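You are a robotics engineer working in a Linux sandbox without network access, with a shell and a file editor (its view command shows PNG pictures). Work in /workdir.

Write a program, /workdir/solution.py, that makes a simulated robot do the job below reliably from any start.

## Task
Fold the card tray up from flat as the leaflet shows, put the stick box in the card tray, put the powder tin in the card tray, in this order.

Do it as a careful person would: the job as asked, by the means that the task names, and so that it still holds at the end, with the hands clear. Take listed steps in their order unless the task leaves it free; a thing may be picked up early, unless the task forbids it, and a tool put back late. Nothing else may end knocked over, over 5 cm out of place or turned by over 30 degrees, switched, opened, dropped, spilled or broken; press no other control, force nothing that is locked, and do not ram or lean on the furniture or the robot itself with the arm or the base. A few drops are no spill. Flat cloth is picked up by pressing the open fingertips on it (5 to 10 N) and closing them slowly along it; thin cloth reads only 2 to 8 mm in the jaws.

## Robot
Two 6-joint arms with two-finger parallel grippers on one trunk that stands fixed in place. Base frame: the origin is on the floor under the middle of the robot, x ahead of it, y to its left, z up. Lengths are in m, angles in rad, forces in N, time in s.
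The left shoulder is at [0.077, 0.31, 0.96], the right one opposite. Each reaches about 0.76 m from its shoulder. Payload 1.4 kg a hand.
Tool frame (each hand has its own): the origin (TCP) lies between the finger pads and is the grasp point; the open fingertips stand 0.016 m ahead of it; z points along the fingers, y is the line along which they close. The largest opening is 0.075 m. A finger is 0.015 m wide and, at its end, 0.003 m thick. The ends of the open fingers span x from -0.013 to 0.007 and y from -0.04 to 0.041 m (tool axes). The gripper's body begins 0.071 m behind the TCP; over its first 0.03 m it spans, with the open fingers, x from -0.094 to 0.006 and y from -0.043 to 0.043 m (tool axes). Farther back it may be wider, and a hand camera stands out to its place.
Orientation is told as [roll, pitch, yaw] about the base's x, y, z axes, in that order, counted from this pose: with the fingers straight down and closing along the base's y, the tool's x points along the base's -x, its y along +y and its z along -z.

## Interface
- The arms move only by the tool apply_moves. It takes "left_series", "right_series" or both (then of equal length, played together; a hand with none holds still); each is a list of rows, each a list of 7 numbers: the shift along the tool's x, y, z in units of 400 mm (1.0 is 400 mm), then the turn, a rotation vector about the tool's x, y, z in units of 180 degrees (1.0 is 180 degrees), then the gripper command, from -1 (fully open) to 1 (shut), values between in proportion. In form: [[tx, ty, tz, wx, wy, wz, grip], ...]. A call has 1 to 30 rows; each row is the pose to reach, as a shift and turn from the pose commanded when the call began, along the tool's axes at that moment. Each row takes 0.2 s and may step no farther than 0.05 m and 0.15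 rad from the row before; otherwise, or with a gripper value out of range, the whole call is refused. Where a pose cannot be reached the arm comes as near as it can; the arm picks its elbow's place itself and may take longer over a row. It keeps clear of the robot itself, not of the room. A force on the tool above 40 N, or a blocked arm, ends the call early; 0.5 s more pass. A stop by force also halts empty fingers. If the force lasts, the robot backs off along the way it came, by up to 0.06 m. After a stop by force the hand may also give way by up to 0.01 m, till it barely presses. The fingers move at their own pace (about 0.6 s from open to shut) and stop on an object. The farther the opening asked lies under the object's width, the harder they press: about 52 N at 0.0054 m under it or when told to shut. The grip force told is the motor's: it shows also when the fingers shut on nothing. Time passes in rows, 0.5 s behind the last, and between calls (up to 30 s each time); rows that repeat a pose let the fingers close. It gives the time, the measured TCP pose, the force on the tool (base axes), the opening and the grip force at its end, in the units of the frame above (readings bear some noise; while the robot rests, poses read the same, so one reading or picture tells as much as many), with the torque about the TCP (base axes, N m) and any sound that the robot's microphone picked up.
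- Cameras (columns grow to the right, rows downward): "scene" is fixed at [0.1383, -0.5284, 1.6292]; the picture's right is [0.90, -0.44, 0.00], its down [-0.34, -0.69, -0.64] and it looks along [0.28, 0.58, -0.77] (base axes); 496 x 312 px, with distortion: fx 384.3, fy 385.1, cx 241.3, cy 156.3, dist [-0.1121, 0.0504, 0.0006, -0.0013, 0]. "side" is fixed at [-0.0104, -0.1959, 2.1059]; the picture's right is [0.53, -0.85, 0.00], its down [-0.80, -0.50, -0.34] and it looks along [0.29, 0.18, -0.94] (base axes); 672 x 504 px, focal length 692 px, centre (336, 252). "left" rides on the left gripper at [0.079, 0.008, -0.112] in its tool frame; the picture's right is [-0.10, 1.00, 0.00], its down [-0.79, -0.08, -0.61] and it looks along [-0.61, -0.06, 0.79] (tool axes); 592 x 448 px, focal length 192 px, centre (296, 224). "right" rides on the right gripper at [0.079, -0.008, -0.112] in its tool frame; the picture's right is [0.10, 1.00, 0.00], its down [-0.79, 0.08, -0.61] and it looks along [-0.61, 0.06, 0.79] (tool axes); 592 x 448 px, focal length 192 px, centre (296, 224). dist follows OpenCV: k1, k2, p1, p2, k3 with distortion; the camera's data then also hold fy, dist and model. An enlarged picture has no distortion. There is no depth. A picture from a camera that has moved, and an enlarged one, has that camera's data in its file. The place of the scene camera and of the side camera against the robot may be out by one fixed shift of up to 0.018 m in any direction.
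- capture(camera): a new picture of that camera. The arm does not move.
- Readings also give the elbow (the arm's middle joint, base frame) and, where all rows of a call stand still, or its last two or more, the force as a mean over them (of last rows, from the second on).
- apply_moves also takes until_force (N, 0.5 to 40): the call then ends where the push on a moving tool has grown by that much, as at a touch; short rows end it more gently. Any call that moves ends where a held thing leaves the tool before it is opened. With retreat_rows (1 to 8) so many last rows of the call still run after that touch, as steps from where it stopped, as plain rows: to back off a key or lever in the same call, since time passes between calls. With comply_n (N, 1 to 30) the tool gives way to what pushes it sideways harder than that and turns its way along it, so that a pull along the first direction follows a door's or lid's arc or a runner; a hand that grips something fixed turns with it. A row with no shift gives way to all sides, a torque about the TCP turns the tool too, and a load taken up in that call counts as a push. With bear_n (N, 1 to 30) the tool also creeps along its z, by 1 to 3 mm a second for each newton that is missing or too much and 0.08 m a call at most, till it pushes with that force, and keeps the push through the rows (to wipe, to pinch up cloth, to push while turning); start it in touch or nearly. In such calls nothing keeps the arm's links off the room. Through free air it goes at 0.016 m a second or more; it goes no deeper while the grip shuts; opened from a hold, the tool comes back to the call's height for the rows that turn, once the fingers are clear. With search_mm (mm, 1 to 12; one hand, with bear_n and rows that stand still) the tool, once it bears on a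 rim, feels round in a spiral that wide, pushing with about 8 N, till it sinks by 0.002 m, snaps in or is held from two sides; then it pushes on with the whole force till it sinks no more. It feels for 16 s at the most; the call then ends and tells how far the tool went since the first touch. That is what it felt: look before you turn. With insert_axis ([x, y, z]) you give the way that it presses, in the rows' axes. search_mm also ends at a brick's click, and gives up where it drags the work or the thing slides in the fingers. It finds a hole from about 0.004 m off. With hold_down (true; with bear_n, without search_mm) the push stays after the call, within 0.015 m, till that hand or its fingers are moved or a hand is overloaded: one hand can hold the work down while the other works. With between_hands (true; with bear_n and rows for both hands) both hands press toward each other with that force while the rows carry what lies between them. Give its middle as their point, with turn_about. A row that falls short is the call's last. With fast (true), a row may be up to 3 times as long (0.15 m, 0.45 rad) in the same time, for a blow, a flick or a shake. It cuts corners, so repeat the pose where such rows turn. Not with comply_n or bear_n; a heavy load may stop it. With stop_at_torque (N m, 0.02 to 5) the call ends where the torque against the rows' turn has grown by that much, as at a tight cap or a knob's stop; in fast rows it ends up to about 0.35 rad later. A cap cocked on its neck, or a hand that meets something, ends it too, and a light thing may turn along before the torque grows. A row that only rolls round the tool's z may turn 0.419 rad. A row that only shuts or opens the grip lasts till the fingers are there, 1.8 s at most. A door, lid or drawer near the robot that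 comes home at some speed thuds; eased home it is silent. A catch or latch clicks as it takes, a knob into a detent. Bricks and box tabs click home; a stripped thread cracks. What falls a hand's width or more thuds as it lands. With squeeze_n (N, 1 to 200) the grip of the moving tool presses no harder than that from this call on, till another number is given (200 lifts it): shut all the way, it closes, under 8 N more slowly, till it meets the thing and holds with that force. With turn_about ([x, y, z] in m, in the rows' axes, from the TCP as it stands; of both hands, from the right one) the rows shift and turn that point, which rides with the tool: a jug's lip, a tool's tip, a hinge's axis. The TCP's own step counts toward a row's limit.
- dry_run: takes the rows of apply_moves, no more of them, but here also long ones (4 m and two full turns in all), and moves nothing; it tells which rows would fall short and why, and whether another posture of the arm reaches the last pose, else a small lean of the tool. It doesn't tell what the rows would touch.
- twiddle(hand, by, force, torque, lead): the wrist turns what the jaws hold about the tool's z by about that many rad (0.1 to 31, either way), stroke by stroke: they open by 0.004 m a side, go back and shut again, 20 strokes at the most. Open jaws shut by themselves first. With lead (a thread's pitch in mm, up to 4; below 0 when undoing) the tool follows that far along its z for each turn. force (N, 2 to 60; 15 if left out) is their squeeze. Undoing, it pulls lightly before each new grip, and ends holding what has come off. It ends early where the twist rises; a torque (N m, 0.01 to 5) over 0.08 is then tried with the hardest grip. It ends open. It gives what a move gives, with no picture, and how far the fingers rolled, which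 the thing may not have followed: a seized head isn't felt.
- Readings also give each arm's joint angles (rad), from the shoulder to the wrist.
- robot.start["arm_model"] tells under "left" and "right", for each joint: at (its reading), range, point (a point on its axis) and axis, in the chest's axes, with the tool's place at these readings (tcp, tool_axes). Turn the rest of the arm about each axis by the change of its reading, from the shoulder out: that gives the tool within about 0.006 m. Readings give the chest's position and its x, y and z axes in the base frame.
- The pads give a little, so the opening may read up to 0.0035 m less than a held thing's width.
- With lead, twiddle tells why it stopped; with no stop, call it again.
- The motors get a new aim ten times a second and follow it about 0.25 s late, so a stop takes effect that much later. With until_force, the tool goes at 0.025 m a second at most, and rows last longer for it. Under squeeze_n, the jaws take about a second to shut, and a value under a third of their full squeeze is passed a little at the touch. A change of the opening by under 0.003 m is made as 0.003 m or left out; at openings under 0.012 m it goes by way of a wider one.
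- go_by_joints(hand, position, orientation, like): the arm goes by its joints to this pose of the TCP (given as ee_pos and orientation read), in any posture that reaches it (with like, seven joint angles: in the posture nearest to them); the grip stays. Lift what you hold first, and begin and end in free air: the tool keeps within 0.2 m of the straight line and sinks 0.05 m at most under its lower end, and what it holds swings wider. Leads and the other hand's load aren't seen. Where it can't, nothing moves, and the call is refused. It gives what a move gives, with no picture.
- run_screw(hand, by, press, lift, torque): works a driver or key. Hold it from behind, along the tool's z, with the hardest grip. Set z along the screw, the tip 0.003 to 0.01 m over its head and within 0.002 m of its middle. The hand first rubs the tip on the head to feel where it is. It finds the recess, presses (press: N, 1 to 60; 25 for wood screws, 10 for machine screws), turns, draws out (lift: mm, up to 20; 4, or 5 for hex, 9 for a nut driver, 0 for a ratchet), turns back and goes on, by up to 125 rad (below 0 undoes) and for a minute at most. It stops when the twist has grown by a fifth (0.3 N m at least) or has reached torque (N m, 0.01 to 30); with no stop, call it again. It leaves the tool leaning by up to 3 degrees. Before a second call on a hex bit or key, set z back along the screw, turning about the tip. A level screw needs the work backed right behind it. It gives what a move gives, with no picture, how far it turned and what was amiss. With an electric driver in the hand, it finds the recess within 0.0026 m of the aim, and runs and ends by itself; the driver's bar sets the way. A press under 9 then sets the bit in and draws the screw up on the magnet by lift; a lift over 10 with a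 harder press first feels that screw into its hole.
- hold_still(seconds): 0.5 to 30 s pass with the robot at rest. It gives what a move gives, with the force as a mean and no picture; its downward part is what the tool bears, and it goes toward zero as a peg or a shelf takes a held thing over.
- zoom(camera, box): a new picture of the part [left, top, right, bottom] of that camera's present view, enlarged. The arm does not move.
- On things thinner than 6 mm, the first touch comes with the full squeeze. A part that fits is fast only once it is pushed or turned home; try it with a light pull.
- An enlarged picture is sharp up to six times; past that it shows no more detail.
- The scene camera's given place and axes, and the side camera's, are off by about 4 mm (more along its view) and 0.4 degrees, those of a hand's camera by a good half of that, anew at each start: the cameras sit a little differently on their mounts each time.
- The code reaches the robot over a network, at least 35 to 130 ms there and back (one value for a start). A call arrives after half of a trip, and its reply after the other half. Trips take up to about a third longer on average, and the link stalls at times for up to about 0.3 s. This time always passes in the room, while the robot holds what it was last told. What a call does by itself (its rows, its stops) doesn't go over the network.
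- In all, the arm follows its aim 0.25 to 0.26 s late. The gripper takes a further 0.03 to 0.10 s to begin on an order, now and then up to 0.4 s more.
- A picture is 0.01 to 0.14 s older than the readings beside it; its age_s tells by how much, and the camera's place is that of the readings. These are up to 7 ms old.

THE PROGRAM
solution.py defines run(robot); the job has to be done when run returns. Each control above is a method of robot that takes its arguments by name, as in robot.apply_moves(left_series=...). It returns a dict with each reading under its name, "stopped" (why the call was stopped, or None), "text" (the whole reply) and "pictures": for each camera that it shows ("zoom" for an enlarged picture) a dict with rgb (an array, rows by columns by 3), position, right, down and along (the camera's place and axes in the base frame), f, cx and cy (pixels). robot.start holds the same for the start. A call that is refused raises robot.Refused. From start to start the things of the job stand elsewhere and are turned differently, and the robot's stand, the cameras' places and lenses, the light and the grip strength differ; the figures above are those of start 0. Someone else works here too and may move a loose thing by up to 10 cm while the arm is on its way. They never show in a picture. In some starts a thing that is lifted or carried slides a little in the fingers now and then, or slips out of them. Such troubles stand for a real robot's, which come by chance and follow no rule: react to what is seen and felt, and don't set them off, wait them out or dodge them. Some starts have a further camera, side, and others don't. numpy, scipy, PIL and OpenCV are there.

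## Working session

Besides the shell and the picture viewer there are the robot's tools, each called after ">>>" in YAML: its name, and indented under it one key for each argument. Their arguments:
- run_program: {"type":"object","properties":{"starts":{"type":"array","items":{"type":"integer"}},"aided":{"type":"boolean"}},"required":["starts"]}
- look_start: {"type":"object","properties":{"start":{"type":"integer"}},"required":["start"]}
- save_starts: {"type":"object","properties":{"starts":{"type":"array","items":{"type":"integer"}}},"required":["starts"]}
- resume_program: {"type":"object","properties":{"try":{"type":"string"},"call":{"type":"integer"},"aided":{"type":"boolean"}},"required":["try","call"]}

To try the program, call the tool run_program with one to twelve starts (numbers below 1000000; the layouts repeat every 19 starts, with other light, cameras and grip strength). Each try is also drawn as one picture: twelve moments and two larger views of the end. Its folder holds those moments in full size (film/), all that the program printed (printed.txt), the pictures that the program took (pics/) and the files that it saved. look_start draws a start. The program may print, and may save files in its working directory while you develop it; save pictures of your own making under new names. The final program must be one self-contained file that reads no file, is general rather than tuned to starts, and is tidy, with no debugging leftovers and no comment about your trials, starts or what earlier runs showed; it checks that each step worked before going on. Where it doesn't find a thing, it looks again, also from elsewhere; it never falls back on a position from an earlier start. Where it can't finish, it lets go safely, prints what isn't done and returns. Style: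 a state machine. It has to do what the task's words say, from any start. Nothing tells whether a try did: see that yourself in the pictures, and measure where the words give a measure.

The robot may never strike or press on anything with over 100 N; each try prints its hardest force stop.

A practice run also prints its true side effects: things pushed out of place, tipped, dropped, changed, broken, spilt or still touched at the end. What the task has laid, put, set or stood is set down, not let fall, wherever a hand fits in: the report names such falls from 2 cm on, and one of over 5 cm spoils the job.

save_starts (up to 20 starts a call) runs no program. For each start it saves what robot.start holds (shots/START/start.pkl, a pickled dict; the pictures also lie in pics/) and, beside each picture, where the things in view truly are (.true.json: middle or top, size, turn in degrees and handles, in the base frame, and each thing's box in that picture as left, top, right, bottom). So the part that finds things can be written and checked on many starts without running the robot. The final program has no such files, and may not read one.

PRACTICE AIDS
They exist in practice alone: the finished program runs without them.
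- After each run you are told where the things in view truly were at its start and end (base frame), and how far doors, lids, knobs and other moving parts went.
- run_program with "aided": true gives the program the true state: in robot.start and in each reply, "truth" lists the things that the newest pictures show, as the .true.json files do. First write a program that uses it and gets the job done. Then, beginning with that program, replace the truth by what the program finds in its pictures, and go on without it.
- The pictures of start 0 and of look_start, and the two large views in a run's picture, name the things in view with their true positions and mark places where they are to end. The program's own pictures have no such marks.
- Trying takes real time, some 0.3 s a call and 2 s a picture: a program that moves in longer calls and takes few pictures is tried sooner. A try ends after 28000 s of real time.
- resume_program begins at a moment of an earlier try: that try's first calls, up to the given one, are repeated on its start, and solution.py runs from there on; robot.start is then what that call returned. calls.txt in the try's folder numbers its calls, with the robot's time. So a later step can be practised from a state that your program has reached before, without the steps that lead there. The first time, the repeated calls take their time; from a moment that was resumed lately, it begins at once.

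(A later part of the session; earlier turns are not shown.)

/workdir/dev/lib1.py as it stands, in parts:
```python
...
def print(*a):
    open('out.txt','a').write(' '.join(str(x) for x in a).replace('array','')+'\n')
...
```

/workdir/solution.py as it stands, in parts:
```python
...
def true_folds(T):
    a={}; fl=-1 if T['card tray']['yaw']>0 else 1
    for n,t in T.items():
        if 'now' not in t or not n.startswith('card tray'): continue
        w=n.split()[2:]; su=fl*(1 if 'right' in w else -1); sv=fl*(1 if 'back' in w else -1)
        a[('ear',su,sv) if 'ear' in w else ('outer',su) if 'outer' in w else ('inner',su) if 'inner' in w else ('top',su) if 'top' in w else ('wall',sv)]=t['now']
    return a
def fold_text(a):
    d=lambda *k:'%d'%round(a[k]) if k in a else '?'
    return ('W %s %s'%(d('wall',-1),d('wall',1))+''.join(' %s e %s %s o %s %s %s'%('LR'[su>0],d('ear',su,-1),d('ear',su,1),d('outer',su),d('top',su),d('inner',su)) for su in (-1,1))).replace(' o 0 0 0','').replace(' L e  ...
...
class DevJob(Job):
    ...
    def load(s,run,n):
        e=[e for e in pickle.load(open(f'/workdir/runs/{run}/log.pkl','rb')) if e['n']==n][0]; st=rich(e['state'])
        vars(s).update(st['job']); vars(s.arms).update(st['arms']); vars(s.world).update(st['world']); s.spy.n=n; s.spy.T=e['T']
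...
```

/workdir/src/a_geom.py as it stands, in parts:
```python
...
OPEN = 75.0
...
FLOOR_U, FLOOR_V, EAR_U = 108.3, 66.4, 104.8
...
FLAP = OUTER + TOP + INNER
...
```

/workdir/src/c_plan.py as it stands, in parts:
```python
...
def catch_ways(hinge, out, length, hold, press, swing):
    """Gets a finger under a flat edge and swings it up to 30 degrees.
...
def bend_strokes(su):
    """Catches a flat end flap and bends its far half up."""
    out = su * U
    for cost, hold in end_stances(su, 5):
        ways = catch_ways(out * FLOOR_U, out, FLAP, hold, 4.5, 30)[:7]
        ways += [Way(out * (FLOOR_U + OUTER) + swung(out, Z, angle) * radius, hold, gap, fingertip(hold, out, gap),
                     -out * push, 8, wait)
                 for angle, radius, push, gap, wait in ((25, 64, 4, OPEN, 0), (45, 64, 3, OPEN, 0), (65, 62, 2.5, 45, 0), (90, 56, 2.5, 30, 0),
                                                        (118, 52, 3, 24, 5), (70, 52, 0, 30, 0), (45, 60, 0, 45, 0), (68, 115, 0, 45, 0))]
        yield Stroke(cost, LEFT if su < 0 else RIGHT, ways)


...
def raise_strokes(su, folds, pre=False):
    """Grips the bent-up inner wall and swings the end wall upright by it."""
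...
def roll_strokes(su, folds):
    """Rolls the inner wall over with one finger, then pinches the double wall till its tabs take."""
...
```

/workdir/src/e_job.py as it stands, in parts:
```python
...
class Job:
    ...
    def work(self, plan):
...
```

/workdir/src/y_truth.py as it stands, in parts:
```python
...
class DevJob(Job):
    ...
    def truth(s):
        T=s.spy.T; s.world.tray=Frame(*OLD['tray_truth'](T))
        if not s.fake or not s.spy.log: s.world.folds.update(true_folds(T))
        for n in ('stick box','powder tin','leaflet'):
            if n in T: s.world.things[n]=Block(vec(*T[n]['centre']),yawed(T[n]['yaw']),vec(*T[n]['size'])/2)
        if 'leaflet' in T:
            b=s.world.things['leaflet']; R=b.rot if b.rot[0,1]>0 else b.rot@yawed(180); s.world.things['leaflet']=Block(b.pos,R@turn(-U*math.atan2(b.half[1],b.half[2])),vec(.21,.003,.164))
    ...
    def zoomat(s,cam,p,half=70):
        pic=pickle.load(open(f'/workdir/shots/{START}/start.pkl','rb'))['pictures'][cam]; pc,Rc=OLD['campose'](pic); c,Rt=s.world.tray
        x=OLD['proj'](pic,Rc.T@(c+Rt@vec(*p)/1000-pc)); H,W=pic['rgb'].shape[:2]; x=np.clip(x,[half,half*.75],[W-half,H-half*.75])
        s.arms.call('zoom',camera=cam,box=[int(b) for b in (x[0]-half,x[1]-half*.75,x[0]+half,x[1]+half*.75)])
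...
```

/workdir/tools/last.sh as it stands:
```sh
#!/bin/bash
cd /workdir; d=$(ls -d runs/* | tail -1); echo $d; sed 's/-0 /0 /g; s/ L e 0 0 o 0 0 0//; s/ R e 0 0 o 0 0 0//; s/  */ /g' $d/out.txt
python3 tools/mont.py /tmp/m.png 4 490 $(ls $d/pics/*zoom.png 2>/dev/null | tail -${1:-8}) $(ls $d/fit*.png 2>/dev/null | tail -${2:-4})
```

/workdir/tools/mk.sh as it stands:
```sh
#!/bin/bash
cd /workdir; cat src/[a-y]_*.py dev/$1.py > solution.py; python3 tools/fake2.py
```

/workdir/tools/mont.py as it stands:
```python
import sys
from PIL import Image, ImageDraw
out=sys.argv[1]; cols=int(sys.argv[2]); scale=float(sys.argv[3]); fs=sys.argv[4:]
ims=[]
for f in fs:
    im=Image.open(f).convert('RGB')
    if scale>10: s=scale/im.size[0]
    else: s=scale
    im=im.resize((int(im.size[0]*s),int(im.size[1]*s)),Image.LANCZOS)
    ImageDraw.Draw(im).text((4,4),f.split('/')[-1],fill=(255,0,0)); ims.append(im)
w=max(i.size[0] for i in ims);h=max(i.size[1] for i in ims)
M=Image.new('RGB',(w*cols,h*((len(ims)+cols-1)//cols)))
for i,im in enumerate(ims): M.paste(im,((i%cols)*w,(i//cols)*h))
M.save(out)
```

View /tmp/m.png

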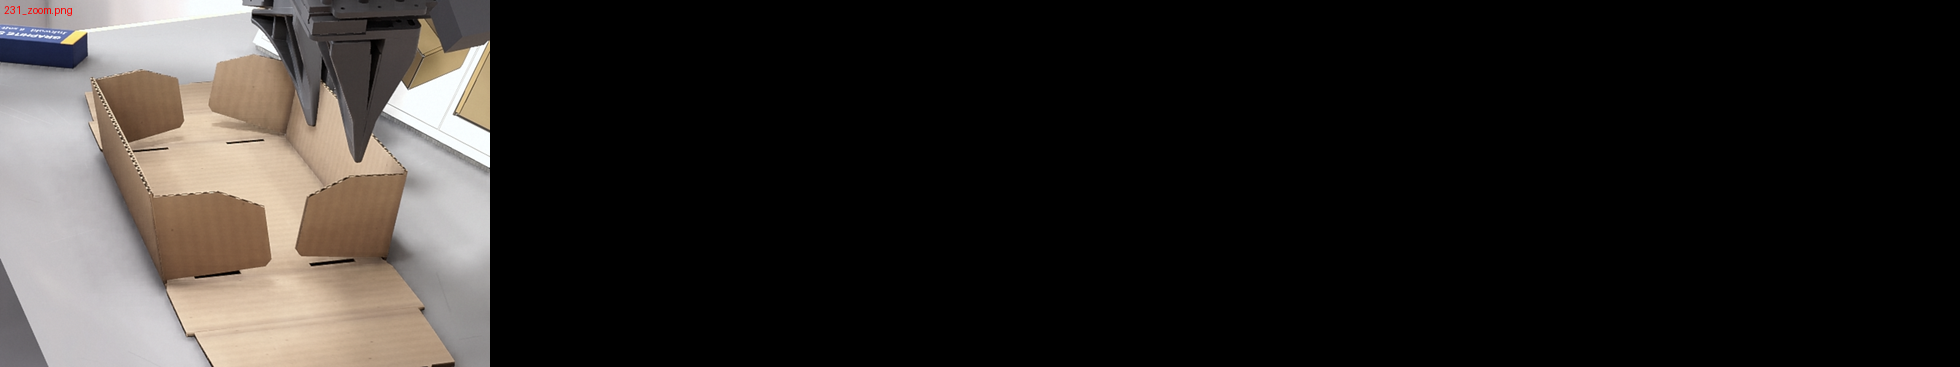

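```bash
cd /workdir && cat > tools/folds.py <<'E'
import sys
exec(open('/workdir/solution.py').read())
L=pickle.load(open(f'/workdir/runs/{sys.argv[1]}/log.pkl','rb')); last=None
a,b=(int(x) for x in sys.argv[2:4]) if len(sys.argv)>3 else (0,9999)
for e in L:
    t=fold_text(true_folds(e['T']))+' tilt %s'%e['T']['card tray']['tilt']
    if t!=last and a<=e['n']<=b: print(e['n'],e['name'][:5],t)
    last=t
E
python3 tools/folds.py 047_start16 166 202; grep look runs/047_start16/out.txt | tail -4; python3 tools/mont.py /tmp/m.png 3 650 $(ls runs/047_start16/fit*.png | tail -3)
```

```text
174 apply W 82 79 L e 79 57 o 1 0 0 R e 79 -13 tilt 1
175 hold_ W 82 79 L e 79 56 o 1 0 0 R e 79 -13 tilt 1
176 apply W 82 78 L e 79 56 o 1 0 0 R e 79 -13 tilt 1
179 apply W 82 78 L e 79 56 o 1 0 0 R e 79 -13 tilt 0
181 apply W 82 79 L e 79 56 o 1 0 0 R e 79 136 tilt 0
182 hold_ W 82 78 L e 79 56 o 1 0 0 R e 79 135 tilt 0
183 apply W 82 78 L e 79 56 o 1 0 0 R e 79 88 tilt 0
184 apply W 82 78 L e 79 56 o 1 0 0 R e 79 79 tilt 0
187 apply W 82 79 L e 79 64 o 1 0 0 R e 79 79 tilt 0
200 apply W 82 79 L e 79 64 o 1 0 0 R e 79 79 o 4 4 4 tilt 0
201 apply W 82 79 L e 79 64 o 1 0 0 R e 79 79 o 1 0 -1 tilt 0
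173 look l 77 0.33 [-3  0  0] [ 0.4 -3.7 -0.6] True
180 look r 102 0.32 [ 1 -3  6] [ 2.4 -0.9  0.1] True
194 look l 97 0.57 [ 6 -2 -1] [-0.6  0.9  0.3] True
199 look r 87 0.50 [ 0 -3  3] [ 1.6 -1.7 -2.3] True
```

View /tmp/m.png

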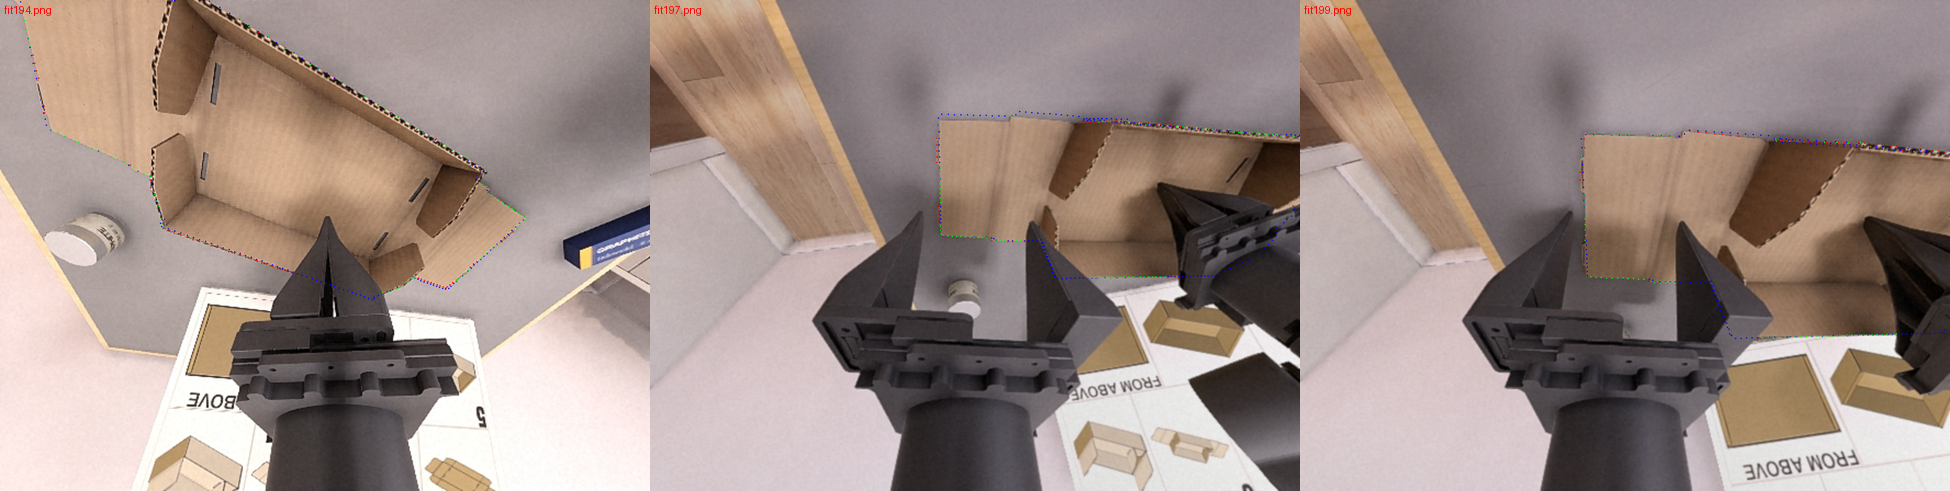

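```bash
cd /workdir
python3 - <<'E'
p='src/c_plan.py'; s=open(p).read()
s=s.replace("ways = catch_ways(out * FLOOR_U, out, FLAP, hold, 4.5, 30)[:7]","ways = catch_ways(out * FLOOR_U, out, FLAP, hold, 5, 28)[:14]")
s=s.replace("((25, 64, 4, OPEN, 0), (45, 64, 3, OPEN, 0), (65, 62, 2.5, 45, 0), (90, 56, 2.5, 30, 0),","((20, 60, 3, OPEN, 0), (40, 56, 3, OPEN, 0), (62, 52, 2.5, 45, 0), (90, 48, 2.5, 30, 0),").replace("(118, 52, 3, 24, 5)","(118, 48, 3, 24, 5)")
open(p,'w').write(s)
E
cat > dev/e9.py <<'E'
STATE=('047_start16',185); START=16
def exp(g):
    f=g.world.folds
    g.work(bend_strokes(1),11); g.truth()
    if g.fake: f['outer',1]=6; f['top',1]=55
    if f['top',1]<35: return
    g.work(raise_strokes(1,f),5)
    if g.fake: f['outer',1]=35; f['top',1]=55
    g.truth()
    g.each=lambda h,i: i in (3,4,5,7,9,10) and g.zoomat('side',(90,0,40),70)
    g.work(roll_strokes(1,f),3)
    g.zoomat('side',(0,0,20),110); g.zoomat('scene',(0,0,20),80)
E
tools/mk.sh e9
```

```text
PLAN 19 right [240   0  12] 90 [5 0] pin [-20 -20   2] 120 [0 0] 0
PLAN 4 right [189   0  40] 90 [0 0] pin [-50 -20   2] 121 [ -7 -12] 0
PLAN 7 right [183   0  85] 90 [0 0] pin [-20 -20   2] 150 [0 0] 0
calls 259 rows 520 3.1 s
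```

>>> resume_program:
  try: "047_start16"
  call: 185
  aided: true

```text
start 16: the program ran to its end; ended at 558 s after 27 calls; force stops 0; side effects: card tray is still touched; picture: runs/048_start16/film.png
truly, at the start (base frame, m): card tray middle [0.376, 0.059, 0.743], turned -70.0 degrees; stick box middle [0.294, 0.352, 0.753], turned 146.0 degrees; card tray inside top [0.379, 0.06, 0.745], turned -70.0 degrees; powder tin middle [0.504, -0.207, 0.764], turned -92.0 degrees; card tray left outer wall middle [0.329, 0.189, 0.743], turned to 0.0 degrees (shut 90.0, open 0.0); card tray left wall top middle [0.319, 0.219, 0.743], turned to 0.0 degrees (shut 90.0, open 0.0); card tray left inner wall middle [0.308, 0.249, 0.743], turned to 0.0 degrees (shut 90.0, open 0.0); card tray left back ear middle [0.419, 0.217, 0.743], turned to 0.0 degrees (shut 90.0, open 0.0); card tray left front ear middle [0.242, 0.154, 0.743], turned to 0.0 degrees (shut 90.0, open 0.0); card tray back wall middle [0.466, 0.091, 0.743], turned to 0.0 degrees (shut 90.0, open 0.0); card tray front wall middle [0.285, 0.027, 0.743], turned to 0.0 degrees (shut 90.0, open 0.0); leaflet middle [0.62, 0.127, 0.874], turned -80.0 degrees; card tray right outer wall middle [0.422, -0.071, 0.743], turned to 0.0 degrees (shut 90.0, open 0.0); card tray right back ear middle [0.51, -0.036, 0.743], turned to 0.0 degrees (shut 90.0, open 0.0); card tray right front ear middle [0.332, -0.1, 0.743], turned to 0.0 degrees (shut 90.0, open 0.0); card tray right wall top middle [0.433, -0.101, 0.743], turned to 0.0 degrees (shut 90.0, open 0.0)
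truly, at the end (base frame, m): card tray middle [0.362, 0.003, 0.743], turned -95.0 degrees; stick box middle [0.294, 0.352, 0.753], turned 146.0 degrees; card tray inside top [0.366, 0.002, 0.745], turned -95.0 degrees; powder tin middle [0.504, -0.207, 0.764], turned -92.0 degrees; card tray front wall middle [0.292, 0.009, 0.772], turned to 81.7 degrees (shut 90.0, open 0.0); card tray right inner wall middle [0.347, -0.177, 0.772], turned to 66.6 degrees (shut 90.0, open 0.0); card tray left front ear middle [0.33, 0.117, 0.775], turned to 78.8 degrees (shut 90.0, open 0.0); card tray back wall middle [0.434, -0.003, 0.772], turned to 79.2 degrees (shut 90.0, open 0.0); card tray right wall top middle [0.348, -0.166, 0.744], turned to 9.0 degrees (shut 90.0, open 0.0); card tray right front ear middle [0.312, -0.104, 0.775], turned to 79.2 degrees (shut 90.0, open 0.0); card tray right back ear middle [0.396, -0.111, 0.776], turned to 79.2 degrees (shut 90.0, open 0.0); card tray left outer wall middle [0.373, 0.14, 0.744], turned to 0.8 degrees (shut 90.0, open 0.0); card tray left back ear middle [0.417, 0.117, 0.776], turned to 64.1 degrees (shut 90.0, open 0.0); card tray right outer wall middle [0.351, -0.134, 0.743], turned to 0.1 degrees (shut 90.0, open 0.0); card tray left wall top middle [0.376, 0.172, 0.744], turned to 0.0 degrees (shut 90.0, open 0.0); card tray left inner wall middle [0.379, 0.204, 0.745], turned to 0.0 degrees (shut 90.0, open 0.0)
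truly, parts that move: card tray left outer wall turns from 90 (shut) to 0 (open) degrees: 0 at the start, 0 to 1 on the way, 0.8 at the end; card tray left wall top turns from 90 (shut) to 0 (open) degrees: 0 at the start, 0 to 0 on the way, 0 at the end; card tray left inner wall turns from 90 (shut) to 0 (open) degrees: 0 at the start, 0 to 0 on the way, 0 at the end; card tray left back ear turns from 90 (shut) to 0 (open) degrees: 0 at the start, -13 to 135.2 on the way, 64.1 at the end; card tray left front ear turns from 90 (shut) to 0 (open) degrees: 0 at the start, -13.4 to 134.4 on the way, 78.8 at the end; card tray back wall turns from 90 (shut) to 0 (open) degrees: 0 at the start, 0 to 80.7 on the way, 79.2 at the end; card tray front wall turns from 90 (shut) to 0 (open) degrees: 0 at the start, 0 to 87.5 on the way, 81.7 at the end; card tray right outer wall turns from 90 (shut) to 0 (open) degrees: 0 at the start, 0 to 11.5 on the way, 0.1 at the end
```

```bash
cd /workdir && tools/last.sh 8 0 | grep -v look | sed 's/L e.*R/R/'
```

```text
runs/048_start16
PLAN 19 right [240 0 12] 90 [5 0] pin [-20 -20 2] 120 [0 0] 0
202 r [240 0 5] [ 1 -1 -1] F [ 0 -1 5] w75 W 82 79 R e 79 79 o 0 1 1
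203 r [230 0 5] [-1 -1 -1] F [ 7 -3 1] w75 W 82 79 R e 79 79 o 0 1 1
204 r [223 0 21] [5 0 0] F [ 5 0 -3] w75 W 82 79 R e 79 79 o 5 4 4
205 r [209 0 36] [12 0 3] F [ 6 5 -1] w75 W 82 79 R e 79 79 o 6 12 12
206 r [191 0 46] [ 8 -1 3] F [ 5 -1 0] w45 W 82 79 R e 79 79 o 2 21 40
207 r [166 0 48] [ 1 -2 1] F [ 5 -3 1] w30 W 82 79 R e 79 79 o 3 23 73
209 r [144 0 42] [-5 0 0] F [ 4 -2 1] w25 W 82 79 R e 86 79 o 5 20 116
210 r [184 0 49] [ 0 1 -1] F [-4 4 -1] w30 W 82 79 R e 79 79 o 0 10 72
211 r [209 0 42] [ 0 0 -1] F [-1 2 -1] w45 W 82 79 R e 79 79 o 0 9 67
212 r [209 0 107] [ 0 -1 -1] F [-1 -1 -2] w45 W 82 79 R e 79 79 o 0 9 67Traceback (most recent call last):
  File "/workdir/tools/mont.py", line 11, in <module>
    w=max(i.size[0] for i in ims);h=max(i.size[1] for i in ims)
ValueError: max() iterable argument is empty
```

View /tmp/m.png

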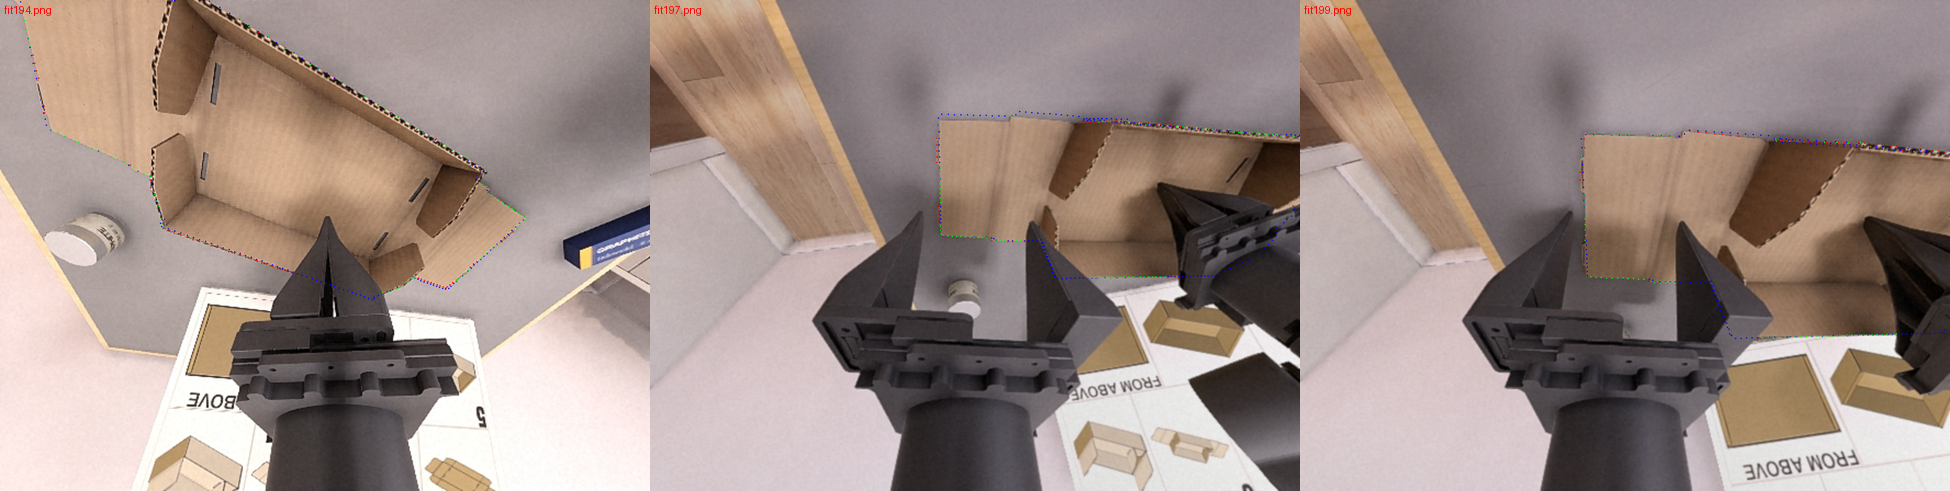

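```bash
cd /workdir
sed -i 's#^python3 tools/mont.py#rm -f /tmp/m.png; python3 tools/mont.py#; s#tail -${2:-4})$#tail -${2:-4}) 2>/dev/null#' tools/last.sh
cat > dev/e9.py <<'E'
STATE=('048_start16',212); START=16
def exp(g):
    f=g.world.folds
    g.work(raise_strokes(1,f),2)
    if g.fake: f['outer',1]=35
    g.truth()
    g.each=lambda h,i: i in (3,4,5,7,9,10) and g.zoomat('side',(90,0,40),70)
    g.work(roll_strokes(1,f),3)
    g.zoomat('side',(0,0,20),110); g.zoomat('scene',(0,0,20),80)
E
tools/mk.sh e9
```

```text
PLAN 3 right [189   0  34] 90 [0 0] pin [-50 -20   2] 121 [ -7 -12] 0
PLAN 17 right [165   0  92] 90 [0 0] pin [-80   0   2] 90 [0 0] 0
calls 260 rows 290 2.5 s
```

>>> resume_program:
  try: "048_start16"
  call: 212
  aided: true

```text
start 16: the program ran to its end; ended at 649 s after 49 calls; force stops 0; side effects: card tray is still touched; card tray right front ear is still touched; card tray right back ear is still touched; card tray right inner is still touched; picture: runs/049_start16/film.png
truly, at the start (base frame, m): card tray middle [0.376, 0.059, 0.743], turned -70.0 degrees; stick box middle [0.294, 0.352, 0.753], turned 146.0 degrees; card tray inside top [0.379, 0.06, 0.745], turned -70.0 degrees; powder tin middle [0.504, -0.207, 0.764], turned -92.0 degrees; card tray left outer wall middle [0.329, 0.189, 0.743], turned to 0.0 degrees (shut 90.0, open 0.0); card tray left wall top middle [0.319, 0.219, 0.743], turned to 0.0 degrees (shut 90.0, open 0.0); card tray left inner wall middle [0.308, 0.249, 0.743], turned to 0.0 degrees (shut 90.0, open 0.0); card tray left back ear middle [0.419, 0.217, 0.743], turned to 0.0 degrees (shut 90.0, open 0.0); card tray left front ear middle [0.242, 0.154, 0.743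], turned to 0.0 degrees (shut 90.0, open 0.0); card tray back wall middle [0.466, 0.091, 0.743], turned to 0.0 degrees (shut 90.0, open 0.0); card tray front wall middle [0.285, 0.027, 0.743], turned to 0.0 degrees (shut 90.0, open 0.0); leaflet middle [0.62, 0.127, 0.874], turned -80.0 degrees; card tray right outer wall middle [0.422, -0.071, 0.743], turned to 0.0 degrees (shut 90.0, open 0.0); card tray right back ear middle [0.51, -0.036, 0.743], turned to 0.0 degrees (shut 90.0, open 0.0); card tray right front ear middle [0.332, -0.1, 0.743], turned to 0.0 degrees (shut 90.0, open 0.0); card tray right wall top middle [0.433, -0.101, 0.743], turned to 0.0 degrees (shut 90.0, open 0.0)
truly, at the end (base frame, m): card tray middle [0.362, 0.001, 0.743], turned -94.0 degrees; stick box middle [0.294, 0.352, 0.753], turned 146.0 degrees; card tray inside top [0.366, 0.001, 0.745], turned -94.0 degrees; powder tin middle [0.504, -0.207, 0.764], turned -92.0 degrees; card tray right front ear middle [0.313, -0.1, 0.775], turned to 89.6 degrees (shut 90.0, open 0.0); card tray right outer wall middle [0.352, -0.134, 0.753], turned to 19.6 degrees (shut 90.0, open 0.0); card tray right inner wall middle [0.351, -0.139, 0.773], turned to 134.0 degrees (shut 90.0, open 0.0); card tray right back ear middle [0.397, -0.106, 0.776], turned to 90.0 degrees (shut 90.0, open 0.0); card tray right wall top middle [0.35, -0.164, 0.765], turned to 12.1 degrees (shut 90.0, open 0.0); card tray front wall middle [0.291, 0.007, 0.772], turned to 80.8 degrees (shut 90.0, open 0.0); card tray left front ear middle [0.329, 0.115, 0.775], turned to 78.8 degrees (shut 90.0, open 0.0); card tray left outer wall middle [0.373, 0.139, 0.744], turned to 0.6 degrees (shut 90.0, open 0.0);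 card tray left back ear middle [0.417, 0.115, 0.776], turned to 64.2 degrees (shut 90.0, open 0.0); card tray back wall middle [0.434, -0.004, 0.772], turned to 79.1 degrees (shut 90.0, open 0.0); card tray left wall top middle [0.376, 0.171, 0.744], turned to 0.0 degrees (shut 90.0, open 0.0); card tray left inner wall middle [0.378, 0.203, 0.744], turned to 0.0 degrees (shut 90.0, open 0.0)
truly, parts that move: card tray left outer wall turns from 90 (shut) to 0 (open) degrees: 0 at the start, 0 to 0.9 on the way, 0.6 at the end; card tray left wall top turns from 90 (shut) to 0 (open) degrees: 0 at the start, 0 to 0 on the way, 0 at the end; card tray left inner wall turns from 90 (shut) to 0 (open) degrees: 0 at the start, 0 to 0 on the way, 0 at the end; card tray left back ear turns from 90 (shut) to 0 (open) degrees: 0 at the start, 0 to 64.2 on the way, 64.2 at the end; card tray left front ear turns from 90 (shut) to 0 (open) degrees: 0 at the start, 0 to 78.8 on the way, 78.8 at the end; card tray back wall turns from 90 (shut) to 0 (open) degrees: 0 at the start, 0 to 79.2 on the way, 79.1 at the end; card tray front wall turns from 90 (shut) to 0 (open) degrees: 0 at the start, 0 to 82.1 on the way, 80.8 at the end; card tray right outer wall turns from 90 (shut) to 0 (open) degrees: 0 at the start, 0 to 58.9 on the way, 19.6 at the end
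```

```bash
cd /workdir && tools/last.sh 8 0 | grep -v look | sed 's/L e.*R/R/'
```

```text
runs/049_start16
PLAN 3 right [189 0 34] 90 [0 0] pin [-50 -20 2] 121 [ -7 -12] 0
225 r [147 0 66] [ 6 -3 1] F [ 7 -8 0] w2 W 82 79 R e 79 79 o 27 11 74 MOVED [2 0 0] 0.3 0
227 r [116 0 88] [10 -3 4] F [ 7 -4 1] w2 W 81 79 R e 82 81 o 59 8 47 MOVED [2 0 0] 0.2 0
228 r [152 0 70] [ 6 -3 0] F [-3 5 -1] w2 W 81 79 R e 79 79 o 30 8 61 MOVED [2 0 0] 0.2 0
230 r [152 0 70] [ 7 -3 0] F [ 0 -1 -1] w30 W 81 79 R e 79 79 o 30 8 61 MOVED [2 0 0] 0.2 0
231 r [152 0 125] [ 2 0 -1] F [-2 2 -2] w30 W 81 79 R e 79 79 o 30 8 61 MOVED [2 0 0] 0.2 0
PLAN 14 right [178 0 85] 90 [0 0] pin [-50 -20 2] 150 [0 0] 0
243 r [88 0 80] [ 3 -6 -6] F [ 5 -5 0] w66 W 81 79 R e 79 79 o 30 8 67
244 r [79 0 64] [ 7 -4 -7] F [ 3 -3 3] w66 W 81 79 R e 79 79 o 26 11 85
246 r [75 0 51] [10 -4 -8] F [2 1 5] w66 W 81 79 R e 79 79 o 16 13 102
248 r [74 0 42] [14 -4 -8] F [ 4 -3 3] w56 W 81 79 R e 79 79 o 14 16 124
250 r [77 0 33] [14 -5 -6] F [ 4 -4 3] w42 W 81 79 R e 84 84 o 16 18 144
251 r [79 0 28] [11 -4 -5] F [ 3 -2 2] w34 W 81 79 R e 85 85 o 17 18 152
253 r [83 0 24] [ 8 -3 -3] F [0 1 3] w27 W 81 79 R e 84 84 o 18 18 154
254 r [88 0 22] [ 7 -1 -3] F [-1 1 2] w21 W 81 79 R e 84 84 o 18 20 154
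256 r [94 0 20] [ 4 -1 -2] F [ 1 -2 2] w15 W 81 79 R e 84 83 o 18 21 154
259 r [105 0 19] [-1 -1 -2] F [-5 3 1] w2 W 81 79 R e 90 90 o 20 12 134
```

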